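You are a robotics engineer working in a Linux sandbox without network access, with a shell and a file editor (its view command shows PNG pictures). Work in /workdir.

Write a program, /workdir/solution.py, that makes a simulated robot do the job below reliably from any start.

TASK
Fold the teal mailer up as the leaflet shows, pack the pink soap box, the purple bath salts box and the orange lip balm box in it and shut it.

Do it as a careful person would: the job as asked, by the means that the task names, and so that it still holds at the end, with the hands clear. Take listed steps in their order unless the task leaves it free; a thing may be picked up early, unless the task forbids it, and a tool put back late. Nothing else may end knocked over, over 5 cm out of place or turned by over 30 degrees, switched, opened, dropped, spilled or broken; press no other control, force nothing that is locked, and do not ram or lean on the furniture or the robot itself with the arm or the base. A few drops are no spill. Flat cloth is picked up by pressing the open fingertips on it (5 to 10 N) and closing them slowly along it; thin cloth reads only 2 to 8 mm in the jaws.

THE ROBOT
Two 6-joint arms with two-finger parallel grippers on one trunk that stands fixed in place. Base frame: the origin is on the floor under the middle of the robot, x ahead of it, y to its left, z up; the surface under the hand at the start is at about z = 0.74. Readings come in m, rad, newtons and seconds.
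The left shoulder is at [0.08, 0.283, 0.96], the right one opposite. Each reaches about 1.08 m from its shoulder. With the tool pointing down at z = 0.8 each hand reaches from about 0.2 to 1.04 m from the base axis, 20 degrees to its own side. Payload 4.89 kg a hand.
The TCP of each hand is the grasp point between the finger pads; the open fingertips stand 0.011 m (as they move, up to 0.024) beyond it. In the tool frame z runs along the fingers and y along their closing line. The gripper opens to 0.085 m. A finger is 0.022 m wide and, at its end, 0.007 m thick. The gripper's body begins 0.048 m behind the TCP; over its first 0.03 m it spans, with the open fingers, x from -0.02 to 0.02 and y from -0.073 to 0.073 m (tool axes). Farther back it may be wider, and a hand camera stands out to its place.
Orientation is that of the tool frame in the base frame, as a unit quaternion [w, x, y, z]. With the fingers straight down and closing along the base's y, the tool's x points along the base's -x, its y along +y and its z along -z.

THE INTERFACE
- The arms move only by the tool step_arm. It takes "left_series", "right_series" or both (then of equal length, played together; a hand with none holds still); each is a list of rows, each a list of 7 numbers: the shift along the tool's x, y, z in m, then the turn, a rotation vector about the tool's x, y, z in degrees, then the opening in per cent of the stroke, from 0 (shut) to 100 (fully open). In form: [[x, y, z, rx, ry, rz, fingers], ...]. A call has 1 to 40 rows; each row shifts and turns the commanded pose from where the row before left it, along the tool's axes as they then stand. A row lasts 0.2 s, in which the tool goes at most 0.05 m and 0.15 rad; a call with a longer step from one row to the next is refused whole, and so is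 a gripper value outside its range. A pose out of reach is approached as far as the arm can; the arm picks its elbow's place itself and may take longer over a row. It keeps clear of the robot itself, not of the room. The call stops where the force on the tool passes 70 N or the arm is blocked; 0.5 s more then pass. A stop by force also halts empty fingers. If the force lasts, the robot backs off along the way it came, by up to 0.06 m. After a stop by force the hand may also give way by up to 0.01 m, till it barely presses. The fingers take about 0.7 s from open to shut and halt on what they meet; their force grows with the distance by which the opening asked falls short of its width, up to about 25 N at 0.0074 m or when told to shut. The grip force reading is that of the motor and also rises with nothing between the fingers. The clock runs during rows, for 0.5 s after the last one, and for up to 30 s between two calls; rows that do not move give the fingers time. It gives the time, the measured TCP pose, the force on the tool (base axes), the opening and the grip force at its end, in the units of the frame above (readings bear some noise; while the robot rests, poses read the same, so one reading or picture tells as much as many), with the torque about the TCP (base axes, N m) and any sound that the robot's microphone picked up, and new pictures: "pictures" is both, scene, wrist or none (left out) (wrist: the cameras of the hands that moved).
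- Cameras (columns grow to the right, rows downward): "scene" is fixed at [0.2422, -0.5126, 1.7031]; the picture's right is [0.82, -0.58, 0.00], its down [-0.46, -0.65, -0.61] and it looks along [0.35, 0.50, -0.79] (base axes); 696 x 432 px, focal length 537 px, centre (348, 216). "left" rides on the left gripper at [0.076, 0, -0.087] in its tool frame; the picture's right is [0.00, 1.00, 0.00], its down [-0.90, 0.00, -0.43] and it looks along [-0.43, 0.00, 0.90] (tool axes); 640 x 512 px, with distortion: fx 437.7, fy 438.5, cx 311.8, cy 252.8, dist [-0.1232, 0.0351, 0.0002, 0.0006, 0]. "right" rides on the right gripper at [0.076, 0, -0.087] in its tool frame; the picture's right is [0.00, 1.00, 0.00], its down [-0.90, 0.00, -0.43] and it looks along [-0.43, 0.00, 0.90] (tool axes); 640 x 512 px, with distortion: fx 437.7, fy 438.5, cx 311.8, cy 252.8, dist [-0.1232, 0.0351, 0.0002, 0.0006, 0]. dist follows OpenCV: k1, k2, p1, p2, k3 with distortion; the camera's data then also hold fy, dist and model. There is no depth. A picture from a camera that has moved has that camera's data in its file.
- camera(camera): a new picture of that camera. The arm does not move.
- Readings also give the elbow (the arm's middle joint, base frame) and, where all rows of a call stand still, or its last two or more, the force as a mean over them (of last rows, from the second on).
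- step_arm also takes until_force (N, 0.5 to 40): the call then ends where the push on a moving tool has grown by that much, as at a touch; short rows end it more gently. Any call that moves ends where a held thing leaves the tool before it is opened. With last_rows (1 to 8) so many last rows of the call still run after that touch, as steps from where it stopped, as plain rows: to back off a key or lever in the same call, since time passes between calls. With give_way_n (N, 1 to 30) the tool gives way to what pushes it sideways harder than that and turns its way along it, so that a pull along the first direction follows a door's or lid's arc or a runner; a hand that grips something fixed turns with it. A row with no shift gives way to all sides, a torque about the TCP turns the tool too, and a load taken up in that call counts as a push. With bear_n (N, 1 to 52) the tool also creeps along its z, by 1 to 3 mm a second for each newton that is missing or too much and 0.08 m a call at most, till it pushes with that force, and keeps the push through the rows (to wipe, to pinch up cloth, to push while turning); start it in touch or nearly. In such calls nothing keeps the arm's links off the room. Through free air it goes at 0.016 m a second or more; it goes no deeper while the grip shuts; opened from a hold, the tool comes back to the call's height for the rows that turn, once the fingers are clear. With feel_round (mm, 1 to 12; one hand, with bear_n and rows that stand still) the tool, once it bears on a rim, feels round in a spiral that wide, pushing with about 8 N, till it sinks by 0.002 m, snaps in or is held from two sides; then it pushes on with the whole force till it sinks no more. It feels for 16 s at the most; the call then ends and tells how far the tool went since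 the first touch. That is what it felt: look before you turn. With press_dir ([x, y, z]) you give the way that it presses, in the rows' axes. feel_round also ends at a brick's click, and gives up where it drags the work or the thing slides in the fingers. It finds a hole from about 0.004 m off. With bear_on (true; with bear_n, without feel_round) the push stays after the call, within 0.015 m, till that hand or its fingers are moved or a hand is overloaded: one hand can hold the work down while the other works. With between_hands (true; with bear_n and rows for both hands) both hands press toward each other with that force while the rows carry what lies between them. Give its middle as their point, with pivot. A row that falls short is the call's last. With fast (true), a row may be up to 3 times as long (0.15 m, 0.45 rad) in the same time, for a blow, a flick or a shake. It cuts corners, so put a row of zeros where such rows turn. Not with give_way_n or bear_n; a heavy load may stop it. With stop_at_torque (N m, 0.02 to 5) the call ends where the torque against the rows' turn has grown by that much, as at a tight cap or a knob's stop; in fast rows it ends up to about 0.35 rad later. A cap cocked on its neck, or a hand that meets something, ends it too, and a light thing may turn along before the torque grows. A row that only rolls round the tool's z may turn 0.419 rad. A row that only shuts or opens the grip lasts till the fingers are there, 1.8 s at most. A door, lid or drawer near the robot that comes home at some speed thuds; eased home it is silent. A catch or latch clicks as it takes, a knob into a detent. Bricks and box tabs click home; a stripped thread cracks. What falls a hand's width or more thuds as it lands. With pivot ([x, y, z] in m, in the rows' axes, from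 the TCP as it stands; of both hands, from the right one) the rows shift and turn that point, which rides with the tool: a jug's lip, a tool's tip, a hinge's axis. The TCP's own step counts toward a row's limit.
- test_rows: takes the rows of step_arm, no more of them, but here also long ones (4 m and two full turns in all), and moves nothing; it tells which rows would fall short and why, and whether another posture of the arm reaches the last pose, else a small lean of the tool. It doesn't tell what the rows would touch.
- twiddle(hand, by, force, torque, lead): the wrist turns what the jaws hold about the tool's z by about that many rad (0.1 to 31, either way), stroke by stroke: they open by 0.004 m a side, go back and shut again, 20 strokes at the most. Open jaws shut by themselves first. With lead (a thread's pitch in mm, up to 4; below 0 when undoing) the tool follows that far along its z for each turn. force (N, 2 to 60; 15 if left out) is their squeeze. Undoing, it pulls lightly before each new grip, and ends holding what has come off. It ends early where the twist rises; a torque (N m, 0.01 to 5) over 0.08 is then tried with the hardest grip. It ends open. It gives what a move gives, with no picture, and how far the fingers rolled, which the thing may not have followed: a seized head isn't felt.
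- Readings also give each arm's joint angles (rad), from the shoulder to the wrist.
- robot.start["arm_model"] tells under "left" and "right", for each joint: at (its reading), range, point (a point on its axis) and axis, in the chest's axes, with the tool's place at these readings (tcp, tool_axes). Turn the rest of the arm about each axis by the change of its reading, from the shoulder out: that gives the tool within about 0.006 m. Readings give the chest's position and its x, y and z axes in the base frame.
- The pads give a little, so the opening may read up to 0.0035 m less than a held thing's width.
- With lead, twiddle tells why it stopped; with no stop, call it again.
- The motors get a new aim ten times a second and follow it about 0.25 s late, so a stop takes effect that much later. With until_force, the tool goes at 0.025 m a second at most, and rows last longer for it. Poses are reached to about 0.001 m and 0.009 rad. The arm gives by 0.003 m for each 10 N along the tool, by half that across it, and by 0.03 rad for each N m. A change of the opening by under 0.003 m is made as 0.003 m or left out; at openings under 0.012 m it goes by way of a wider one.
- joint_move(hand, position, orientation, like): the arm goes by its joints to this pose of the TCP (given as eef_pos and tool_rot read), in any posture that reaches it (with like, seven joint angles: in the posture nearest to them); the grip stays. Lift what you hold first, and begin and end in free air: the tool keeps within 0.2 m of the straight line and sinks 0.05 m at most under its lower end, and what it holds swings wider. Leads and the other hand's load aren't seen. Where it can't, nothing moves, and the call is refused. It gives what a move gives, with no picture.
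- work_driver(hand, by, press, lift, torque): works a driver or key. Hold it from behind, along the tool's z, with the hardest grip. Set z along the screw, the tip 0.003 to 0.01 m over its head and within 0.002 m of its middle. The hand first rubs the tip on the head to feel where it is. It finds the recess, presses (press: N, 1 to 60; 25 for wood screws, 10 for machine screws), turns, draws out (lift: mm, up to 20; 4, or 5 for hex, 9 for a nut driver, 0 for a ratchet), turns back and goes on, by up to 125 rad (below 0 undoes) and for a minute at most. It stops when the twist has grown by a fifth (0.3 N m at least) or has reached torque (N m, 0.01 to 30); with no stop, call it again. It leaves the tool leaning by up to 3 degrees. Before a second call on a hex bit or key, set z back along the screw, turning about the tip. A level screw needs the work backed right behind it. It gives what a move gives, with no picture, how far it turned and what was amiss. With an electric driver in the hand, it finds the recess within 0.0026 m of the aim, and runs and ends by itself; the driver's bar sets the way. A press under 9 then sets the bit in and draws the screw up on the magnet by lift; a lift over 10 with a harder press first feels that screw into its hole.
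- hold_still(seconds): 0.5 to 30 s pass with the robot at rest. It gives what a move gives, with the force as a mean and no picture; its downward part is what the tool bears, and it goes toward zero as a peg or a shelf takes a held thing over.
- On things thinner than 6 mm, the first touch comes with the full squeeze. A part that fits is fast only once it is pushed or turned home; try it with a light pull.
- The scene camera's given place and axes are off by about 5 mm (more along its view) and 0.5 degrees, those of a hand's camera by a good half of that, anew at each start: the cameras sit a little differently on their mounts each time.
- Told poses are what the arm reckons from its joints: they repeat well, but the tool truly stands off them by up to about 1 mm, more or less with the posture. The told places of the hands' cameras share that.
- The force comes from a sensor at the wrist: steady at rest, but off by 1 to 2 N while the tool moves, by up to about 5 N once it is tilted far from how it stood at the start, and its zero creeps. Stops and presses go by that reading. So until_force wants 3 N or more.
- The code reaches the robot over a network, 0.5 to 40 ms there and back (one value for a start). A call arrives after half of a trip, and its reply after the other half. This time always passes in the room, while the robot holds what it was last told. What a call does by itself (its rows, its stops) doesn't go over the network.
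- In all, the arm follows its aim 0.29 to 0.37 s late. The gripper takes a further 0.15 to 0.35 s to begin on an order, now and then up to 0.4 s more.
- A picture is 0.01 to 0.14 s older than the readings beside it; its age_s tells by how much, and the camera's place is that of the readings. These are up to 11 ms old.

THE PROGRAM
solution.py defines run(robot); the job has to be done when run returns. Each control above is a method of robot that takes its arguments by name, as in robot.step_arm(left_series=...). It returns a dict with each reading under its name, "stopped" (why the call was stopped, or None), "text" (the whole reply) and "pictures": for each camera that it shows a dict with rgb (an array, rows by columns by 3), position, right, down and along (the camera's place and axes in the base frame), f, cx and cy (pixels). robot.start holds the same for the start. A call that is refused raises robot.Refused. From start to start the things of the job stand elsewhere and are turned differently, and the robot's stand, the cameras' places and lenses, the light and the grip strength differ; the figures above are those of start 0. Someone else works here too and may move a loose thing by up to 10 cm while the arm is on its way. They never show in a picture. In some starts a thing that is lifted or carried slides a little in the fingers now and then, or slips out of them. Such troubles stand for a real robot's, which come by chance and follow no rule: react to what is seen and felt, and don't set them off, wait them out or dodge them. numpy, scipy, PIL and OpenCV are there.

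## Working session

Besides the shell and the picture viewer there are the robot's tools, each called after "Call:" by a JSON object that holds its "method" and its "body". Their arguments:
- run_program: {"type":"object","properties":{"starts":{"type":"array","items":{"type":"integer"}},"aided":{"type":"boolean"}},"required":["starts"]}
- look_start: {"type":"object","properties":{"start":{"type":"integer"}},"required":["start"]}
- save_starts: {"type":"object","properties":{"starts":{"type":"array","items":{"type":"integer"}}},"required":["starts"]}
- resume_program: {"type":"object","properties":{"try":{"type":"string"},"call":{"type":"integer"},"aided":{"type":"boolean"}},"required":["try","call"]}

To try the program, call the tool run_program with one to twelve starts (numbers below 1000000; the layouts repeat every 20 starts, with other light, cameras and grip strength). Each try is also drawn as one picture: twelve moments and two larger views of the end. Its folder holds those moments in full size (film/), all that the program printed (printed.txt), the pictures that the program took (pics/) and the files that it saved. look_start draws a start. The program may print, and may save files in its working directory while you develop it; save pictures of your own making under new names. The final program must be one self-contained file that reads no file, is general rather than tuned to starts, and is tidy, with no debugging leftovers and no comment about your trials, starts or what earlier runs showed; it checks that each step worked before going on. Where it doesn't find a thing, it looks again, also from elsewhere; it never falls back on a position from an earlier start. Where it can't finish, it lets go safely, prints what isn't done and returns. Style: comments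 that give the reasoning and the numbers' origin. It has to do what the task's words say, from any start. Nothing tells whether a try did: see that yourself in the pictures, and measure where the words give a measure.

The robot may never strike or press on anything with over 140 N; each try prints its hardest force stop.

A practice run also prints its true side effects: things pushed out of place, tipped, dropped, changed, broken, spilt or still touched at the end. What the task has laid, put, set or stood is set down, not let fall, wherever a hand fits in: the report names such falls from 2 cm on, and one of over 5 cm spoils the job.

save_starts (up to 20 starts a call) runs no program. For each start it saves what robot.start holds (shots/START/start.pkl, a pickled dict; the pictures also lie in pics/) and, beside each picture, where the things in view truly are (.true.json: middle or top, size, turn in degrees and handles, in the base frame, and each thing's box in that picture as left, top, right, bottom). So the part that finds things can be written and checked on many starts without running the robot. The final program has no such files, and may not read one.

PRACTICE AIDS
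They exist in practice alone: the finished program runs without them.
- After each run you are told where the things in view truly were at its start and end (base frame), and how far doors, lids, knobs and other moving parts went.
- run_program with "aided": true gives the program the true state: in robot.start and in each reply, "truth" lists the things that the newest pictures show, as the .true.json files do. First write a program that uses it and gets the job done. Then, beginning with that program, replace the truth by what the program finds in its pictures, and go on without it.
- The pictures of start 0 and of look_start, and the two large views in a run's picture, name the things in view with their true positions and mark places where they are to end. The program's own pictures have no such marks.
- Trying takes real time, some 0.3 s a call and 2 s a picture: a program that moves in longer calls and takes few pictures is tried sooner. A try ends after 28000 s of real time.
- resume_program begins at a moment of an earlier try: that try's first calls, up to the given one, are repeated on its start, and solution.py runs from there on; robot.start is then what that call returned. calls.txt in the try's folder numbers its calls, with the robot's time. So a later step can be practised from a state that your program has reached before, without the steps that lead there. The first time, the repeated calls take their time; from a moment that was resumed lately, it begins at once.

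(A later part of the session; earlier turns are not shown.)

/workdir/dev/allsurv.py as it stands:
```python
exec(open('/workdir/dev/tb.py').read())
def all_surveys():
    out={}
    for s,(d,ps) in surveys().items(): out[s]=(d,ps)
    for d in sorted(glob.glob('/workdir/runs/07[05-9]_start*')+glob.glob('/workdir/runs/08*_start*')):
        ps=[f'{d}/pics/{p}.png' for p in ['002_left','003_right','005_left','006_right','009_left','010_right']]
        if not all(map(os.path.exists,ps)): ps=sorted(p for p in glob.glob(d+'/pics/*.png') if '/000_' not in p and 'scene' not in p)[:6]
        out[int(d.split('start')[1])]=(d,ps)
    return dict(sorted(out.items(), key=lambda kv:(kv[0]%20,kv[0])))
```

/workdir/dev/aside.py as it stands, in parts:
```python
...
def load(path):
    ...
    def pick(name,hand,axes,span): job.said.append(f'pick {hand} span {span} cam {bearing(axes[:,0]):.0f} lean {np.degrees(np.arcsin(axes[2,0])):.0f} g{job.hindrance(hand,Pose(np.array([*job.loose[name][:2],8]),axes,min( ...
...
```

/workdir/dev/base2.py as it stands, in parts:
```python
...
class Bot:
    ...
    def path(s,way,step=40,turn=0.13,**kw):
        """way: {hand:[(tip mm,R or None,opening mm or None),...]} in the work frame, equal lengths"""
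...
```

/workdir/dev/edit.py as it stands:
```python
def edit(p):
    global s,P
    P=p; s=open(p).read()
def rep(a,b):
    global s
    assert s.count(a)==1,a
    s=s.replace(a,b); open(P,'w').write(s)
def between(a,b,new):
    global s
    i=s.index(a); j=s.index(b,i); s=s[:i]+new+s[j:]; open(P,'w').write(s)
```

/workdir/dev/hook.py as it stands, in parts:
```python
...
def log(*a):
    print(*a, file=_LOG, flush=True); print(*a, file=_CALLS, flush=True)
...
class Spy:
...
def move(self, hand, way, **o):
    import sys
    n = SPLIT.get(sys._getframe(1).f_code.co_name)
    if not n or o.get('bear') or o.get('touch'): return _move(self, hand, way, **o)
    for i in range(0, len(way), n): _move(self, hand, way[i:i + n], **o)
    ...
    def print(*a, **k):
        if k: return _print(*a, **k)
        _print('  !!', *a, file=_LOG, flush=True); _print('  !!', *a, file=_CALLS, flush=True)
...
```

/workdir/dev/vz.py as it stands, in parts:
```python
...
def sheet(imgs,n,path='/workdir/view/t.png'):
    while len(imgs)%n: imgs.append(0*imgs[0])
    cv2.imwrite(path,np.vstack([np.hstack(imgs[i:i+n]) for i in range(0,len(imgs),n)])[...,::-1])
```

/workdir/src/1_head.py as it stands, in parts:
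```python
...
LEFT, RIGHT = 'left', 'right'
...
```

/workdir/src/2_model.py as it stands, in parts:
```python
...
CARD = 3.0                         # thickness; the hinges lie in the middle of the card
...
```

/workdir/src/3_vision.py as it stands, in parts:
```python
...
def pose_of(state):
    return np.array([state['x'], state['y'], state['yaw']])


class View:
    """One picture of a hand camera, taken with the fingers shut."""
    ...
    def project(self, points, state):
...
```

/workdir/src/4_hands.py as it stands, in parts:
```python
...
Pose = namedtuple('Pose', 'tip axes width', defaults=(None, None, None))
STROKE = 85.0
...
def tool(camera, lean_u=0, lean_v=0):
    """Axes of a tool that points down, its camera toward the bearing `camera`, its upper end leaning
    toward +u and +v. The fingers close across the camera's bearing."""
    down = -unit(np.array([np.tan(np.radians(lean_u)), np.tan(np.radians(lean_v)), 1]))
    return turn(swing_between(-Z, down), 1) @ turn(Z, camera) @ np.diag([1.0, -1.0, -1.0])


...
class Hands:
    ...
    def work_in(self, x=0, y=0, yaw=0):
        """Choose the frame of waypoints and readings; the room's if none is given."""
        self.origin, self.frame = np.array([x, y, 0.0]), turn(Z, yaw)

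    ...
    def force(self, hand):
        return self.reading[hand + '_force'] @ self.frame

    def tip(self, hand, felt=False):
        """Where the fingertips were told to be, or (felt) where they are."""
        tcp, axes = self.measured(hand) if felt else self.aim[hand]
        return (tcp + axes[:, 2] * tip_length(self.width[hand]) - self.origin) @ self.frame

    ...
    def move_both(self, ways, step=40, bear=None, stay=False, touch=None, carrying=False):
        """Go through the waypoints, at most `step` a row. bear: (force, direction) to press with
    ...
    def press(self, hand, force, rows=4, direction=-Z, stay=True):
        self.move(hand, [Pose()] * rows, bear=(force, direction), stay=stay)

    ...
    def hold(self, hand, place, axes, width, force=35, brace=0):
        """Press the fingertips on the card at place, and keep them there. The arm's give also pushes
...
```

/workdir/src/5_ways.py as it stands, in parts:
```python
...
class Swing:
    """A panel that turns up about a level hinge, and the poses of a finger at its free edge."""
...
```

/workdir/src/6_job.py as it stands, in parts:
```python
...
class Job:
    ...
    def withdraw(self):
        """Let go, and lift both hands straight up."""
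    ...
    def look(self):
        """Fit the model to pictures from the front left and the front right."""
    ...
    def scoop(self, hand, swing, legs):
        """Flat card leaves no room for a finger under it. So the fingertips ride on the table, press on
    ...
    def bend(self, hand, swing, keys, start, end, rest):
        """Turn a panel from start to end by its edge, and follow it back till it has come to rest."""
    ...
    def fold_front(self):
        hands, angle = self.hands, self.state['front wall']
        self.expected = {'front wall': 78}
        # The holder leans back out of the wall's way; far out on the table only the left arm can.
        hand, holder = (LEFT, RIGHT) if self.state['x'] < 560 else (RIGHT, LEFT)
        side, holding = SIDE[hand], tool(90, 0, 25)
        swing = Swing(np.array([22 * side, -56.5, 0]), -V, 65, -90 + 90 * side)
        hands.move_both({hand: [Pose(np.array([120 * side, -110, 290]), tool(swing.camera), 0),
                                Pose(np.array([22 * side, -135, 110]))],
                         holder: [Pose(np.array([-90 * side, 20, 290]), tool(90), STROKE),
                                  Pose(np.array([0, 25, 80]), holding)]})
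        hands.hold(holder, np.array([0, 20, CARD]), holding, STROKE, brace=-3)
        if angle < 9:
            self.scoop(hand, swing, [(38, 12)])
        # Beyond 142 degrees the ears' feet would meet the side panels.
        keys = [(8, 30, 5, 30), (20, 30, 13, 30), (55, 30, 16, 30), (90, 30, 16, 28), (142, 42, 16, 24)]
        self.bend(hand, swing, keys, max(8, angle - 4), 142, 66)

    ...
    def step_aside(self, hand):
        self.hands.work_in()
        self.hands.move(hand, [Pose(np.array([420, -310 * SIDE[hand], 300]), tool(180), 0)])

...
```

View /tmp/room.png

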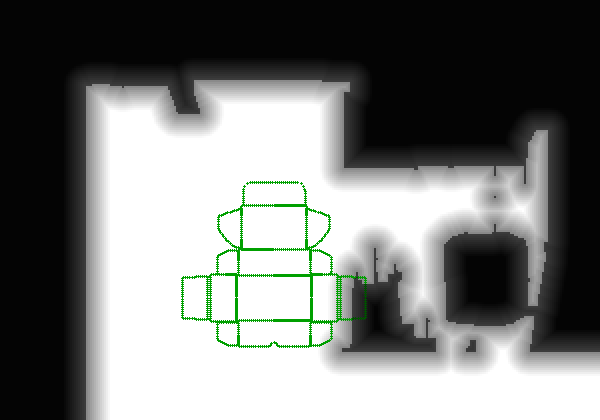

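```bash
cd /workdir; cat > /tmp/e.py <<'E'
exec(open('/workdir/dev/edit.py').read())
edit('/workdir/src/6_job.py')
between("        # The holder leans back out of the wall's way; far out","        if angle < 9:\n            self.scoop(hand, swing, [(38, 12)])\n        # Beyond 142",
'''        # The left hand holds, leaning back out of the wall's way. The right one folds: the left arm would be
        # bent so tightly there that its fingertips judder on the table.
        holding, swing = tool(90, 0, 25), Swing(np.array([22, -56.5, 0]), -V, 65, 0)
        hands.move_both({RIGHT: [Pose(np.array([120, -110, 290]), tool(swing.camera), 0), Pose(np.array([22, -135, 110]))],
                         LEFT: [Pose(np.array([-90, 20, 290]), tool(90), STROKE), Pose(np.array([0, 25, 80]), holding)]})
        hands.hold(LEFT, np.array([0, 20, CARD]), holding, STROKE, brace=-3)
''')
rep("            self.scoop(hand, swing, [(38, 12)])\n        # Beyond 142","            self.scoop(RIGHT, swing, [(38, 12)])\n        # Beyond 142")
rep("self.bend(hand, swing, keys, max(8, angle - 4), 142, 66)","self.bend(RIGHT, swing, keys, max(8, angle - 4), 142, 66)")
E
cp src/6_job.py dev/6_job_083.py; python3 /tmp/e.py; dev/mk "stop=back wall up"; python3 dev/mock.py 3 7 4 2 6 2>&1 | cut -c1-150
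cat > dev/x_probe5.py <<'E'

_ff = Job.fold_front
def fold_front(self):
    hands = self.hands; hand = RIGHT; hands.work_in(); self.step_aside(LEFT)
    for x, y in ((316, 148), (305, 88)):
        txt = ''; hands.move(hand, [Pose(np.array([x, y, 200]), tool(-90), 0), Pose(np.array([x, y, 40]))])
        for k in range(16):
            start = np.array([x + 0.13 * (k * 7 % 11), y, 0]); tag = 'D'
            try:
                hands.move(hand, [Pose(start + z * Z) for z in (7, 3)], step=30)
                hands.press(hand, 5, rows=7); tag = 'S'
                hands.move(hand, [Pose(hands.tip(hand) + 5 * U)], step=1.3); txt += f" {hands.force(hand)[2]:.0f}"
            except Blocked as why:
                txt += f' {tag}{str(why)[15]}@{hands.tip(hand, True)[0]:.1f}'
        hands.move(hand, [Pose(hands.tip(hand) + 10 * Z)]); log(x, y, txt)
    self.withdraw(); self.last_look = None; self.look(); hands.work_in(*pose_of(self.state)); Job.fold_front = _ff; _ff(self)
Job.fold_front = fold_front
E
dev/mk resume=084_start187:6 extra=dev/x_probe5.py "stop=back wall up"
```

```text
3 ok 57 143 590 {'y': (np.float64(0.578), 1, '')}
7 ok 45 112 590 {'y': (np.float64(0.568), 1, '')}
4 ok 47 135 590 {'y': (np.float64(0.552), 1, '')}
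2 ok 45 113 650 {'y': (np.float64(0.521), 1, '')}
6 ok 53 132 650 {'y': (np.float64(0.53), 1, '')}
resume 084_start187 call 30
```

Call:
{"method": "resume_program", "body": {"try": "084_start187", "call": 30, "aided": true}}

```text
start 187: the program ran to its end; ended at 267 s after 129 calls; force stops 0; side effects: none; picture: runs/088_start187/film.png
truly, at the start (base frame, m): teal mailer middle [0.408, 0.163, 0.741], turned -93.0 degrees; pink soap box middle [0.625, 0.359, 0.75], turned -13.0 degrees; teal mailer inside top [0.412, 0.162, 0.743], turned -93.0 degrees; purple bath salts box middle [0.574, -0.062, 0.749], turned -116.0 degrees; orange lip balm box middle [0.615, -0.217, 0.749], turned 144.0 degrees; teal mailer left lid wing middle [0.59, 0.26, 0.741], turned to 0.0 degrees (shut 90.0, open 0.0); teal mailer left back ear middle [0.502, 0.273, 0.741], turned to 0.0 degrees (shut 90.0, open 0.0); teal mailer tuck flap middle [0.668, 0.149, 0.741], turned to -0.0 degrees (shut 90.0, open 0.0); teal mailer right inner wall middle [0.398, -0.034, 0.741], turned to 0.0 degrees (shut 90.0, open 0.0); teal mailer right lid wing middle [0.579, 0.048, 0.741], turned to 0.0 degrees (shut 90.0, open 0.0); teal mailer right back ear middle [0.49, 0.043, 0.741], turned to 0.0 degrees (shut 90.0, open 0.0); teal mailer lid middle [0.585, 0.154, 0.741], turned to -0.0 degrees (shut 90.0, open 0.0); teal mailer left inner wall middle [0.418, 0.36, 0.741], turned to 0.0 degrees (shut 90.0, open 0.0); teal mailer right wall top middle [0.4, 0.001, 0.741], turned to 0.0 degrees (shut 90.0, open 0.0); teal mailer left wall top middle [0.416, 0.324, 0.741], turned to 0.0 degrees (shut 90.0, open 0.0); teal mailer right outer wall middle [0.402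, 0.037, 0.741], turned to -0.0 degrees (shut 90.0, open 0.0)
truly, at the end (base frame, m): teal mailer middle [0.452, 0.167, 0.742], turned -90.0 degrees; pink soap box middle [0.625, 0.359, 0.75], turned -13.0 degrees; teal mailer inside top [0.456, 0.167, 0.743], turned -90.0 degrees; purple bath salts box middle [0.574, -0.062, 0.749], turned -116.0 degrees; orange lip balm box middle [0.615, -0.217, 0.749], turned 144.0 degrees; teal mailer left front ear middle [0.389, 0.282, 0.772], turned to -1.1 degrees (shut 90.0, open 0.0); teal mailer right front ear middle [0.39, 0.052, 0.772], turned to -1.1 degrees (shut 90.0, open 0.0); teal mailer front wall middle [0.39, 0.167, 0.773], turned to 79.1 degrees (shut 90.0, open 0.0); teal mailer left outer wall middle [0.452, 0.293, 0.742], turned to 0.0 degrees (shut 90.0, open 0.0); teal mailer right outer wall middle [0.452, 0.041, 0.742], turned to 0.0 degrees (shut 90.0, open 0.0); teal mailer left wall top middle [0.452, 0.328, 0.742], turned to 0.0 degrees (shut 90.0, open 0.0); teal mailer right wall top middle [0.453, 0.005, 0.742], turned to -0.0 degrees (shut 90.0, open 0.0); teal mailer left inner wall middle [0.452, 0.364, 0.742], turned to -0.0 degrees (shut 90.0, open 0.0); teal mailer right inner wall middle [0.453, -0.031, 0.742], turned to -0.0 degrees (shut 90.0, open 0.0); teal mailer left back ear middle [0.54, 0.282, 0.742], turned to 0.0 degrees (shut 90.0, open 0.0); teal mailer right back ear middle [0.54, 0.052, 0.742], turned to 0.1 degrees (shut 90.0, open 0.0)
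truly, parts that move: teal mailer left lid wing turns from 90 (shut) to 0 (open) degrees: 0 at the start, 0 to 0 on the way, 0 at the end; teal mailer left back ear turns from 90 (shut) to 0 (open) degrees: 0 at the start, 0 to 0 on the way, 0 at the end; teal mailer tuck flap turns from 90 (shut) to 0 (open) degrees: -0 at the start, -0 to -0 on the way, -0 at the end; teal mailer right inner wall turns from 90 (shut) to 0 (open) degrees: 0 at the start, 0 to 0 on the way, -0 at the end; teal mailer right lid wing turns from 90 (shut) to 0 (open) degrees: 0 at the start, 0 to 0 on the way, 0 at the end; teal mailer right back ear turns from 90 (shut) to 0 (open) degrees: 0 at the start, 0 to 0.1 on the way, 0.1 at the end; teal mailer lid turns from 90 (shut) to 0 (open) degrees: -0 at the start, -0 to -0 on the way, -0 at the end; teal mailer left inner wall turns from 90 (shut) to 0 (open) degrees: 0 at the start, 0 to 0 on the way, -0 at the end
```

```bash
cd /workdir; cut -c1-190 runs/088_start187/log.txt; tail -22 runs/088_start187/moves.txt | cut -c1-170
```

```text
  look 1 (resume 31) 0.5s (452.7 166.3 -89.7) err(-0.3 0.3 0.3)
table front 300 wall 585 places [[450.0, 170.0, -90.0], [450.0, 170.0, -90.0], [450.0, 25.0, -90.0]]
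== fold the front wall up [33] 47s
316 148  6 4 6 5 5 4 5 5 6 5 5 5 3 4 5 5
305 88  6 6 5 3 3 5 6 6 6 6 6 6 6 5 5 3
  look 2 (resume 136) 0.4s (452.7 166.4 -89.7) err(-0.3 0.4 0.3)
  look 3 (resume 157) 2.3s (452.4 166.5 -89.6) err(0.4 -0.5 0.4) F=79
== fold the back wall up [159] 267s
end [159] 267s
[139] 217s fold_front: L(1.1 18.1 68.0) F(0.8 -0.8 0.8) R(21.5 -135.3 110.0) F(0.2 -0.0 0.1) | M(0 0 -0) 
[140] 218s hold: L(0.7 19.2 39.3) F(1.2 -0.7 0.8) | M(0 0 -0) 
[141] 220s hold: L(0.7 19.1 11.8) F(1.2 -0.9 0.4) | M(0 0 -0) 
[142] 221s hold: L(0.8 19.1 6.6) F(-1.1 -9.4 34.0) | M(0 0 -0) 
[143] 222s hold: L(0.9 19.1 6.5) F(-1.6 -3.3 32.9) | M(0 0 -0) 
[144] 224s hold: L(0.5 19.1 6.5) F(1.5 -0.2 34.6) | M(0 0 -0) 
[145] 226s scoop: L(0.5 19.1 6.5) F(1.5 -0.1 34.7) R(21.7 -131.3 3.5) F(-0.4 -0.1 0.1) | M(0 0 -0) 
[146] 228s scoop: L(0.5 19.1 6.5) F(1.5 -0.3 34.4) R(21.3 -131.3 -0.5) F(0.6 -0.1 4.7) | M(0 0 -0) 
[147] 232s scoop: L(0.5 19.1 6.5) F(1.3 0.2 34.1) R(21.4 -126.5 -0.2) F(-1.2 -9.0 5.4) | M(0 0 -0) 
[148] 234s scoop: L(0.5 19.1 6.5) F(1.4 0.5 33.9) R(21.5 -126.1 -0.2) F(-2.7 -12.7 6.1) | M(0 0 -0) 
[149] 237s scoop: L(0.5 19.3 6.4) F(0.8 -0.3 35.2) R(22.2 -112.5 37.3) F(-0.1 0.1 -0.5) | M(0 0 -0) F=10 
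[150] 239s scoop: L(0.5 19.3 6.4) F(1.4 0.2 34.6) R(21.7 -134.4 5.6) F(0.3 -0.1 0.4) | M(0 0 -0) 
[151] 242s get_under: L(0.6 19.3 6.4) F(1.3 -0.1 34.5) R(21.5 -105.0 12.3) F(-0.4 -0.9 0.4) w30.5 | M(0 0 -0) 
[152] 250s bend: L(0.5 19.4 6.4) F(1.1 0.5 34.2) R(21.9 -18.3 51.6) F(-2.0 -4.4 3.2) w26.0 | M(0 0 -0) F=124 
[153] 252s bend: L(0.5 19.4 6.4) F(1.0 0.5 33.8) R(21.8 -11.3 43.6) F(-0.6 -5.8 5.8) w23.2 | M(0 0 -0) F=138 LFe=-6 RFe=-6 
[154] 256s bend: L(0.5 19.4 6.4) F(0.9 0.5 33.8) R(21.8 -11.2 43.5) F(-1.2 -5.3 5.7) w23.2 | M(0 0 -0) 
[155] 260s bend: L(0.5 19.4 6.4) F(1.0 0.1 34.4) R(21.8 -78.1 108.1) F(-1.0 -1.4 -0.2) w29.3 | M(0 0 -0) F=79 LFe=-1 RFe=-1 
[156] 262s withdraw: L(-0.5 17.6 264.0) F(1.4 -0.6 0.1) R(21.9 -78.1 265.6) F(-0.9 -1.2 0.3) w29.3 | M(-1 -1 -0) 
[157] 267s pictures: L(399.0 240.6 328.4) F(0.6 -0.5 -0.2) R(400.3 95.0 315.9) F(-0.8 0.5 -0.1) |  
  look 3 (resume 157) 2.3s (452.4 166.5 -89.6) err(0.4 -0.5 0.4) F=79
== fold the back wall up [159] 267s
end [159] 267s
```

```bash
cd /workdir; dev/fn View | cut -c1-150; ls runs/084_start187/pics | grep png | head -12 | tr '\n' ' '; python3 - <<'E'
import cv2,glob,numpy as np
fs=[f for f in sorted(glob.glob('/workdir/runs/084_start187/pics/*.png')) if '000_' not in f][:6]
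ims=[cv2.resize(cv2.imread(f),None,fx=.55,fy=.55,interpolation=cv2.INTER_AREA) for f in fs]
cv2.imwrite('/tmp/sheet.png',np.vstack([np.hstack(ims[0::2]),np.hstack(ims[1::2])]))
E
```

```text
class View:
    """One picture of a hand camera, taken with the fingers shut."""

    def __init__(self, hand, picture):
        self.hand = hand
        self.eye = np.asarray(picture['position']) * 1000 - TABLE * Z
        self.axes = np.column_stack([picture[k] for k in ('right', 'down', 'along')])
        self.focal = np.array([picture['f'], picture.get('fy', picture['f'])])
        self.centre = np.array([picture['cx'], picture['cy']])
        self.dist = picture.get('dist', np.zeros(5))
        rgb = cv2.GaussianBlur(picture['rgb'].astype(np.float32), (0, 0), 0.8)
        red, green, blue = np.moveaxis(rgb, -1, 0)
        self.log = np.log(rgb + 8)
        self.tint = self.log[..., [0, 2]] - self.log[..., [1]]

        # The own gripper covers the picture below this line (in focal lengths from the centre).
        rows, columns = np.indices(red.shape)
        self.clear = (rows - self.centre[1]) / self.focal[1] < np.interp(
            np.abs(columns - self.centre[0]) / self.focal[0], [0.1, 0.17, 0.32, 0.8], [0.05, 0.26, 0.26, 0.57])
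        self.clear[:2] = self.clear[:, :2] = self.clear[:, -2:] = False

        # Ratios of the colours hold in light and shade: the card reads 0.4 to 0.8, wood about -0.3.
        tealness = np.clip((np.minimum(green, blue) - red) / (np.maximum(green, blue) + 6), -0.3, 0.4)
        teal = (tealness > 0.25) & (np.abs(self.tint[..., 1] + 0.05) < 0.22) & self.clear
        self.card = np.dstack([tealness, self.log[..., 1]])
        # Dull or dark places may be the other hand, and say nothing about what lies behind it.
        dull = (np.ptp(rgb, axis=-1) < 0.15 * rgb.max(-1) + 5) | (rgb.max(-1) < 50)
        self.vote = np.where(teal, 1, np.where(dull | ~self.clear, 0, -1)).astype(np.float32)
        self.coarse_vote = self.vote[::2, ::2].copy()

        # The table is the warmest large thing in view. Taking tint and brightness against it
        # removes the colour cast and the exposure.
        warmth = (red - blue) * self.clear
        table = warmth >= 0.75 * np.percentile(warmth, 97)
        self.tint -= np.median(self.tint[table], 0)
        self.lit = self.clear & (self.log[..., 0] > np.median(self.log[table][:, 0]) - 0.55)
        # The holes in the fluting of a cut edge are dark and not teal.
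        self.holes = cv2.dilate(np.uint8(self.clear & ~self.lit & (tealness < 0.1)), np.ones((5, 5)))
        redness = self.tint[..., 0]
        redness = np.where(red > 242, np.clip(0, redness, redness + 0.13), redness)      # glare cuts the red off
        like_wood = (np.abs(redness) < 0.09) & (np.abs(self.tint[..., 1] + 0.02) < 0.15)
        self.wood = self.lit & like_wood & (warmth > 0.6 * np.median(warmth[table]))    # floor and walls: 0.5
        # Neither table nor mailer. Pale print may have the wood's tint, but is brighter than the wood round it.
        light, share = (cv2.blur(np.float32(self.wood) * value, (61, 61)) for value in (self.log[..., 1], 1))
        pale = self.wood & (self.log[..., 1] * share > light + 0.08 * share)
        self.other = np.float32(pale | self.clear & ~like_wood & (tealness < 0.25))

    def coloured_like(self, item):
        return np.float32(self.lit & np.any([((self.tint > low) & (self.tint < high)).all(-1) for low, high in item.tints], 0))

    def pose(self, state):
        mount = np.array([state[self.hand, k] for k in range(6)])
        return self.eye + self.axes @ mount[:3], self.axes @ turn(mount[3:], 1)

    def project(self, points, state):
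        eye, axes = self.pose(state)
        seen = (points - eye) @ axes
        x, y = np.moveaxis(np.clip(seen[..., :2] / np.maximum(seen[..., 2:], 1), -1.5, 1.5), -1, 0)
        k1, k2, p1, p2, k3 = self.dist
        r2 = x * x + y * y
        scale = 1 + r2 * (k1 + r2 * (k2 + r2 * k3))
        return self.centre + self.focal * np.stack([x * scale + 2 * p1 * x * y + p2 * (r2 + 2 * x * x),
                                                    y * scale + 2 * p2 * x * y + p1 * (r2 + 2 * y * y)], -1)

    @staticmethod
    def pick(image, pixels):
        """The image's values at the nearest pixels, or at its border for those outside."""
        index = np.rint(np.clip(pixels, 0, (image.shape[1] - 1, image.shape[0] - 1))).astype(int)
        return image[index[..., 1], index[..., 0]]

    def crossings(self, points, along, shading, state, offsets):
        """Look across edges. Gives their pixels, their inward normals, and for each of the offsets along the
        normal how much the picture looks like such an edge there (0 to 1). At an edge of the card the teal
        begins, or (weighted by shading) it gets lighter or darker; with no shading, any change of colour counts."""
        pixels = self.project(points, state)
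        tangent = unit(self.project(points + along, state) - pixels)
        normal = tangent[:, ::-1] * (1, -1)
        places = np.float32(pixels[:, None] + offsets[:, None] * normal[:, None])

        def slope(image):
            return sum(sign * cv2.remap(image, np.float32(places + (sign * normal + aside * tangent)[:, None]),
                                        None, cv2.INTER_LINEAR, borderMode=cv2.BORDER_REPLICATE)
                       for sign in (1, -1) for aside in (-1, 1)) / 2

        if shading is None:
            strength = np.linalg.norm(slope(self.log), axis=-1)
        else:
            teal, light = np.moveaxis(slope(self.card), -1, 0)
            teal_there = self.pick(self.card, places + 2 * normal[:, None])[..., 0] > 0.2
            strength = np.maximum(teal, 0) + shading[:, None] * np.abs(light) * teal_there
        return pixels, normal, strength / (strength + 0.15) * self.pick(self.clear, places)

000_left.png 000_right.png 000_scene.png 002_left.png 003_right.png 005_left.png 006_right.png 009_left.png 010_right.png 023_left.png 024_right.png 027_left.png 
```

View /tmp/sheet.png

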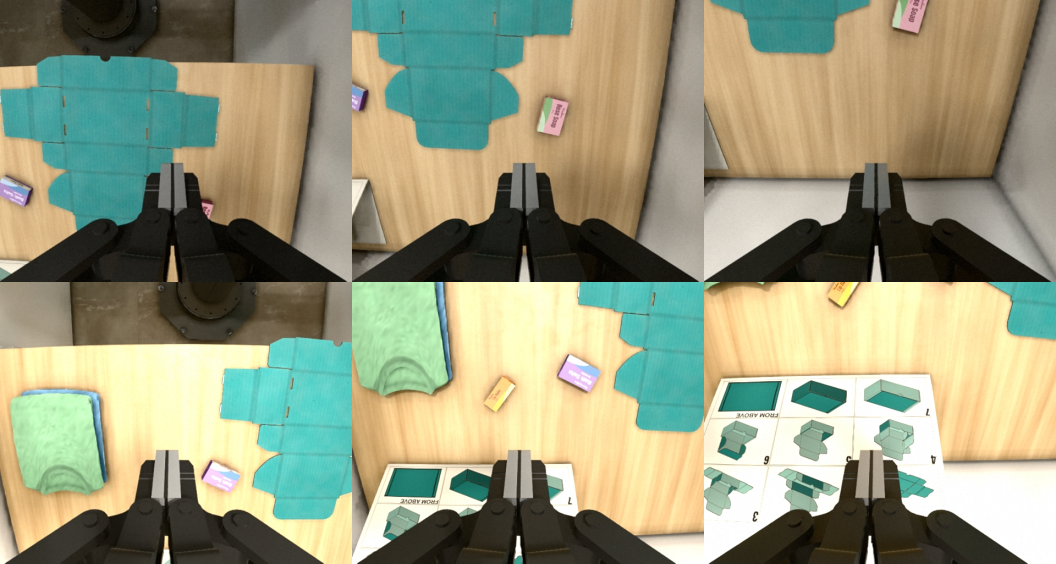

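```bash
cd /workdir; cat dev/tabletest.py | cut -c1-220 | head -24; python3 - <<'E'
import sys; sys.path.insert(0,'/workdir/dev')
from aside import *
np.set_printoptions(precision=2)
d=pickle.load(open('/workdir/runs/084_start187/001_mailer.pkl','rb'))
for h,raw in d['views'][1:6:2]:
    raw=dict(raw,rgb=cv2.imdecode(raw['rgb'],1)); v=View(h,raw); rgb=cv2.GaussianBlur(raw['rgb'].astype(np.float32),(0,0),.8); w=rgb[...,0]-rgb[...,2]; w=w*v.clear; med=np.median(w[w>=.75*np.percentile(w,97)])
    print(h,med)
    for p in ((400,-100),(450,-130),(500,-100),(400,-200),(730,-100),(750,-200),(1050,100)):
        px=v.project(np.array([[*p,0.]]),d['got'])
        if v.pick(v.clear,px)[0]: print('  ',p,v.pick(rgb,px)[0].round(),v.pick(v.tint,px)[0],round(v.pick(w,px)[0]/med,2),v.pick(v.wood,px)[0])
E
```

```text
exec(open('/workdir/dev/allsurv.py').read())
import sys
S=all_surveys()
NEW=(View,Table)
old={}; exec(''.join(open(f).read()+'\n' for f in ['/workdir/src/1_head.py','/workdir/src/2_model.py','/workdir/dev/3_vision_075.py']),old)
def load(p,gain=1,cast=(1,1,1)):
    d=json.load(open(p[:-4]+'.json')); rgb=np.array(Image.open(p).convert('RGB')).astype(float)
    d['rgb']=np.clip(rgb*gain*np.array(cast),0,255).astype(np.uint8); return ('left' if 'left' in p else 'right'),d
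lay={s%20:first(d) for s,(d,ps) in S.items() if os.path.exists(d+'/log.txt')}
for s,(d,ps) in S.items():
    if s%20 not in lay: print(s,'no pose'); continue
    st,bx=lay[s%20]; r=[]
    t=old['Table']([old['View'](*load(p)) for p in ps],st,bx); r.append('old %d/%d'%(t.front,t.wall)); ro=t.room
    for g,c in ((1,(1,1,1)),(1.15,(1.05,1,0.92)),(1.3,(1.05,1,0.92)),(0.7,(0.95,1,1.08))):
        t=Table([View(*load(p,g,c)) for p in ps],st,bx); r.append('%d/%d'%(t.front,t.wall))
        if g==1: r.append('lost %.3f gained %.3f'%(((ro>0)&(t.room<=0)).mean(),((ro<=0)&(t.room>0)).mean()))
    print(s,*r,flush=True)
right 92.86538
   (400, -100) [254. 253. 205.] [-0.13  0.13] 0.52 False
   (450, -130) [254. 254. 207.] [-0.14  0.13] 0.51 False
   (500, -100) [255. 255. 206.] [-0.14  0.13] 0.52 False
   (400, -200) [255. 255. 201.] [-0.13  0.1 ] 0.58 False
right 93.728516
   (450, -130) [254. 254. 212.] [-0.14  0.15] 0.44 False
   (500, -100) [255. 254. 198.] [-0.13  0.08] 0.6 True
   (730, -100) [254. 229. 163.] [-0.03 -0.  ] 0.97 True
right 92.279655
   (730, -100) [254. 236. 171.] [-0.04  0.01] 0.91 True
   (750, -200) [255. 250. 186.] [-0.1   0.04] 0.74 True
   (1050, 100) [253. 254. 243.] [-0.12  0.28] 0.11 False
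```

```bash
cd /workdir; dev/mk; dev/mockall 2>&1 | grep -v 'ARMS.*back wall' | cut -c1-260; dev/mk final; cp solution.py dev/solution_089.py; grep -c RESUME solution.py
```

```text
0:855s/16 1:807s/22 2:838s/21 3:858s/12 4:873s/7 5:861s/13 6:844s/31 7:823s/22 8:875s/11 9:882s/9 10:844s/21 11:921s/23 12:839s/27 13:886s/3 14:901s/30 15:880s/12 16:875s/33 17:861s/10 18:854s/20 19:834s/11
0
```

Call:
{"method": "run_program", "body": {"starts": [187,301,304,305,308,310,312,313,315,316,317,318]}}

```text
start 187: the program ran to its end; ended at 861 s after 372 calls; force stops 0; side effects: none; picture: runs/089_start187/film.png
truly, at the start (base frame, m): teal mailer middle [0.408, 0.163, 0.741], turned -93.0 degrees; pink soap box middle [0.625, 0.359, 0.75], turned -13.0 degrees; teal mailer inside top [0.412, 0.162, 0.743], turned -93.0 degrees; purple bath salts box middle [0.574, -0.062, 0.749], turned -116.0 degrees; orange lip balm box middle [0.615, -0.217, 0.749], turned 144.0 degrees; teal mailer left lid wing middle [0.59, 0.26, 0.741], turned to 0.0 degrees (shut 90.0, open 0.0); teal mailer left back ear middle [0.502, 0.273, 0.741], turned to 0.0 degrees (shut 90.0, open 0.0); teal mailer tuck flap middle [0.668, 0.149, 0.741], turned to -0.0 degrees (shut 90.0, open 0.0); teal mailer right inner wall middle [0.398, -0.034, 0.741], turned to 0.0 degrees (shut 90.0, open 0.0); teal mailer right lid wing middle [0.579, 0.048, 0.741], turned to 0.0 degrees (shut 90.0, open 0.0); teal mailer right back ear middle [0.49, 0.043, 0.741], turned to 0.0 degrees (shut 90.0, open 0.0); teal mailer lid middle [0.585, 0.154, 0.741], turned to -0.0 degrees (shut 90.0, open 0.0); teal mailer left inner wall middle [0.418, 0.36, 0.741], turned to 0.0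 degrees (shut 90.0, open 0.0); teal mailer right wall top middle [0.4, 0.001, 0.741], turned to 0.0 degrees (shut 90.0, open 0.0); teal mailer left wall top middle [0.416, 0.324, 0.741], turned to 0.0 degrees (shut 90.0, open 0.0); teal mailer right outer wall middle [0.402, 0.037, 0.741], turned to -0.0 degrees (shut 90.0, open 0.0)
truly, at the end (base frame, m): teal mailer middle [0.45, 0.019, 0.741], turned -82.0 degrees; teal mailer left wall top middle [0.438, 0.108, 0.806], turned to 93.5 degrees (shut 90.0, open 0.0); teal mailer right wall top middle [0.462, -0.07, 0.807], turned to 88.8 degrees (shut 90.0, open 0.0); teal mailer lid middle [0.45, 0.019, 0.806], turned to 89.5 degrees (shut 90.0, open 0.0); teal mailer left lid wing middle [0.44, 0.101, 0.782], turned to 89.0 degrees (shut 90.0, open 0.0); teal mailer right lid wing middle [0.461, -0.063, 0.782], turned to 89.1 degrees (shut 90.0, open 0.0); teal mailer left inner wall middle [0.439, 0.105, 0.774], turned to 85.8 degrees (shut 90.0, open 0.0); teal mailer left outer wall middle [0.438, 0.112, 0.774], turned to 89.6 degrees (shut 90.0, open 0.0); teal mailer right front ear middle [0.43, -0.075, 0.773], turned to 89.5 degrees (shut 90.0, open 0.0); teal mailer tuck flap middle [0.397, 0.012, 0.776], turned to 90.2 degrees (shut 90.0, open 0.0); teal mailer right inner wall middle [0.461, -0.067, 0.775], turned to 90.5 degrees (shut 90.0, open 0.0); teal mailer right outer wall middle [0.462, -0.074, 0.774], turned to 89.6 degrees (shut 90.0, open 0.0); teal mailer front wall middle [0.394, 0.011, 0.774], turned to 89.3 degrees (shut 90.0, open 0.0); teal mailer back wall middle [0.505, 0.026, 0.774], turned to 91.0 degrees (shut 90.0, open 0.0)
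truly, parts that move: teal mailer left lid wing turns from 90 (shut) to 0 (open) degrees: 0 at the start, -1.6 to 153.2 on the way, 89 at the end; teal mailer left back ear turns from 90 (shut) to 0 (open) degrees: 0 at the start, -1.1 to 140.5 on the way, 89.5 at the end; teal mailer tuck flap turns from 90 (shut) to 0 (open) degrees: -0 at the start, -0 to 123.7 on the way, 90.2 at the end; teal mailer right inner wall turns from 90 (shut) to 0 (open) degrees: 0 at the start, 0 to 121.5 on the way, 90.5 at the end; teal mailer right lid wing turns from 90 (shut) to 0 (open) degrees: 0 at the start, -1.3 to 159.2 on the way, 89.1 at the end; teal mailer right back ear turns from 90 (shut) to 0 (open) degrees: 0 at the start, -5.1 to 142.1 on the way, 89.5 at the end; teal mailer lid turns from 90 (shut) to 0 (open) degrees: -0 at the start, -1.7 to 89.5 on the way, 89.5 at the end; teal mailer left inner wall turns from 90 (shut) to 0 (open) degrees: 0 at the start, 0 to 108.5 on the way, 85.8 at the end
The mailer is folded, packed and shut.

start 301: the program ran to its end; ended at 967 s after 447 calls; force stops 0; side effects: none; picture: runs/089_start301/film.png
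truly, at the start (base frame, m): teal mailer middle [0.543, 0.226, 0.741], turned -89.0 degrees; pink soap box middle [0.663, 0.489, 0.75], turned -115.0 degrees; teal mailer inside top [0.547, 0.226, 0.743], turned -89.0 degrees; purple bath salts box middle [0.595, -0.054, 0.749], turned -119.0 degrees; orange lip balm box middle [0.777, -0.031, 0.749], turned -44.0 degrees; teal mailer right inner wall middle [0.548, 0.029, 0.741], turned to 0.0 degrees (shut 90.0, open 0.0); teal mailer right wall top middle [0.547, 0.064, 0.741], turned to 0.0 degrees (shut 90.0, open 0.0); teal mailer right outer wall middle [0.546, 0.1, 0.741], turned to -0.0 degrees (shut 90.0, open 0.0); teal mailer right back ear middle [0.634, 0.113, 0.741], turned to 0.0 degrees (shut 90.0, open 0.0); teal mailer left inner wall middle [0.538, 0.423, 0.741], turned to 0.0 degrees (shut 90.0, open 0.0); teal mailer left wall top middle [0.539, 0.388, 0.741], turned to 0.0 degrees (shut 90.0, open 0.0); teal mailer left outer wall middle [0.54, 0.352, 0.741], turned to -0.0 degrees (shut 90.0, open 0.0); teal mailer right lid wing middle [0.722, 0.125, 0.741], turned to 0.0 degrees (shut 90.0, open 0.0); teal mailer right front ear middle [0.458, 0.109, 0.741], turned to -0.0 degrees (shut 90.0, open 0.0); teal mailer left back ear middle [0.628, 0.343, 0.741], turned to 0.0 degrees (shut 90.0, open 0.0); mailer leaflet middle [0.851, -0.307, 0.873], turned -97.0 degrees
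truly, at the end (base frame, m): teal mailer middle [0.497, 0.023, 0.741], turned -90.0 degrees; teal mailer left wall top middle [0.497, 0.113, 0.806], turned to 93.6 degrees (shut 90.0, open 0.0); teal mailer right wall top middle [0.496, -0.067, 0.806], turned to 93.3 degrees (shut 90.0, open 0.0); teal mailer lid middle [0.497, 0.023, 0.805], turned to 90.2 degrees (shut 90.0, open 0.0); teal mailer left lid wing middle [0.498, 0.106, 0.781], turned to 89.1 degrees (shut 90.0, open 0.0); teal mailer right lid wing middle [0.497, -0.059, 0.781], turned to 88.9 degrees (shut 90.0, open 0.0); teal mailer left front ear middle [0.465, 0.114, 0.773], turned to 89.5 degrees (shut 90.0, open 0.0); teal mailer right front ear middle [0.464, -0.067, 0.773], turned to 89.5 degrees (shut 90.0, open 0.0); teal mailer left inner wall middle [0.497, 0.11, 0.774], turned to 85.8 degrees (shut 90.0, open 0.0); teal mailer left outer wall middle [0.497, 0.117, 0.774], turned to 89.6 degrees (shut 90.0, open 0.0); teal mailer right inner wall middle [0.496, -0.063, 0.774], turned to 86.2 degrees (shut 90.0, open 0.0); teal mailer right outer wall middle [0.496, -0.07, 0.774], turned to 89.6 degrees (shut 90.0, open 0.0); teal mailer tuck flap middle [0.443, 0.024, 0.775], turned to 89.5 degrees (shut 90.0, open 0.0); teal mailer front wall middle [0.44, 0.024, 0.774], turned to 89.2 degrees (shut 90.0, open 0.0); teal mailer back wall middle [0.553, 0.023, 0.774], turned to 91.2 degrees (shut 90.0, open 0.0)
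truly, parts that move: teal mailer right inner wall turns from 90 (shut) to 0 (open) degrees: 0 at the start, 0 to 122.8 on the way, 86.2 at the end; teal mailer right wall top turns from 90 (shut) to 0 (open) degrees: 0 at the start, -0.4 to 94.4 on the way, 93.3 at the end; teal mailer right outer wall turns from 90 (shut) to 0 (open) degrees: -0 at the start, -0 to 95 on the way, 89.6 at the end; teal mailer right back ear turns from 90 (shut) to 0 (open) degrees: 0 at the start, -6.4 to 140.6 on the way, 89.5 at the end; teal mailer left inner wall turns from 90 (shut) to 0 (open) degrees: 0 at the start, 0 to 107.5 on the way, 85.8 at the end; teal mailer left wall top turns from 90 (shut) to 0 (open) degrees: 0 at the start, 0 to 94.7 on the way, 93.6 at the end; teal mailer left outer wall turns from 90 (shut) to 0 (open) degrees: -0 at the start, -0 to 90.4 on the way, 89.6 at the end; teal mailer right lid wing turns from 90 (shut) to 0 (open) degrees: 0 at the start, -1.6 to 155.8 on the way, 88.9 at the end
pack the purple bath salts box: the box is not between the fingers
pack the purple bath salts box: the fingers met something above the table
pack the purple bath salts box: the fingers met something above the table
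The mailer is folded, packed and shut.

start 304: the program ran to its end; ended at 1014 s after 460 calls; force stops 0; side effects: none; picture: runs/089_start304/film.png
truly, at the start (base frame, m): teal mailer middle [0.497, 0.249, 0.741], turned 132.0 degrees; pink soap box middle [0.653, 0.419, 0.75], turned -169.0 degrees; teal mailer inside top [0.494, 0.247, 0.743], turned 132.0 degrees; purple bath salts box middle [0.654, 0.025, 0.749], turned -32.0 degrees; orange lip balm box middle [0.664, -0.162, 0.749], turned -3.0 degrees; teal mailer front wall middle [0.563, 0.309, 0.741], turned to 0.0 degrees (shut 90.0, open 0.0); teal mailer right front ear middle [0.485, 0.394, 0.741], turned to -0.0 degrees (shut 90.0, open 0.0); teal mailer left lid wing middle [0.436, 0.053, 0.741], turned to 0.0 degrees (shut 90.0, open 0.0); teal mailer left back ear middle [0.508, 0.105, 0.741], turned to 0.0 degrees (shut 90.0, open 0.0); teal mailer left inner wall middle [0.628, 0.103, 0.741], turned to 0.0 degrees (shut 90.0, open 0.0); teal mailer left wall top middle [0.605, 0.129, 0.741], turned to 0.0 degrees (shut 90.0, open 0.0); teal mailer left outer wall middle [0.581, 0.156, 0.741], turned to -0.0 degrees (shut 90.0, open 0.0); teal mailer left front ear middle [0.639, 0.222, 0.741], turned to -0.0 degrees (shut 90.0, open 0.0); teal mailer right outer wall middle [0.413, 0.343, 0.741], turned to -0.0 degrees (shut 90.0, open 0.0); teal mailer right wall top middle [0.389, 0.37, 0.741], turned to 0.0 degrees (shut 90.0, open 0.0); teal mailer right inner wall middle [0.365, 0.396, 0.741], turned to 0.0 degrees (shut 90.0, open 0.0)
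truly, at the end (base frame, m): teal mailer middle [0.495, 0.069, 0.741], turned -89.0 degrees; teal mailer left wall top middle [0.493, 0.16, 0.806], turned to 93.6 degrees (shut 90.0, open 0.0); teal mailer right wall top middle [0.496, -0.021, 0.806], turned to 92.8 degrees (shut 90.0, open 0.0); teal mailer lid middle [0.495, 0.069, 0.806], turned to 89.3 degrees (shut 90.0, open 0.0); teal mailer left lid wing middle [0.493, 0.152, 0.782], turned to 89.0 degrees (shut 90.0, open 0.0); teal mailer right lid wing middle [0.496, -0.013, 0.782], turned to 89.0 degrees (shut 90.0, open 0.0); teal mailer left front ear middle [0.461, 0.159, 0.773], turned to 89.5 degrees (shut 90.0, open 0.0); teal mailer right front ear middle [0.464, -0.021, 0.773], turned to 89.5 degrees (shut 90.0, open 0.0); teal mailer left inner wall middle [0.493, 0.156, 0.774], turned to 85.8 degrees (shut 90.0, open 0.0); teal mailer left outer wall middle [0.493, 0.163, 0.774], turned to 89.6 degrees (shut 90.0, open 0.0); teal mailer right inner wall middle [0.496, -0.017, 0.774], turned to 86.5 degrees (shut 90.0, open 0.0); teal mailer right outer wall middle [0.496, -0.024, 0.774], turned to 89.6 degrees (shut 90.0, open 0.0); teal mailer tuck flap middle [0.441, 0.068, 0.777], turned to 90.4 degrees (shut 90.0, open 0.0); teal mailer front wall middle [0.438, 0.068, 0.774], turned to 89.2 degrees (shut 90.0, open 0.0); teal mailer back wall middle [0.55, 0.071, 0.774], turned to 91.2 degrees (shut 90.0, open 0.0)
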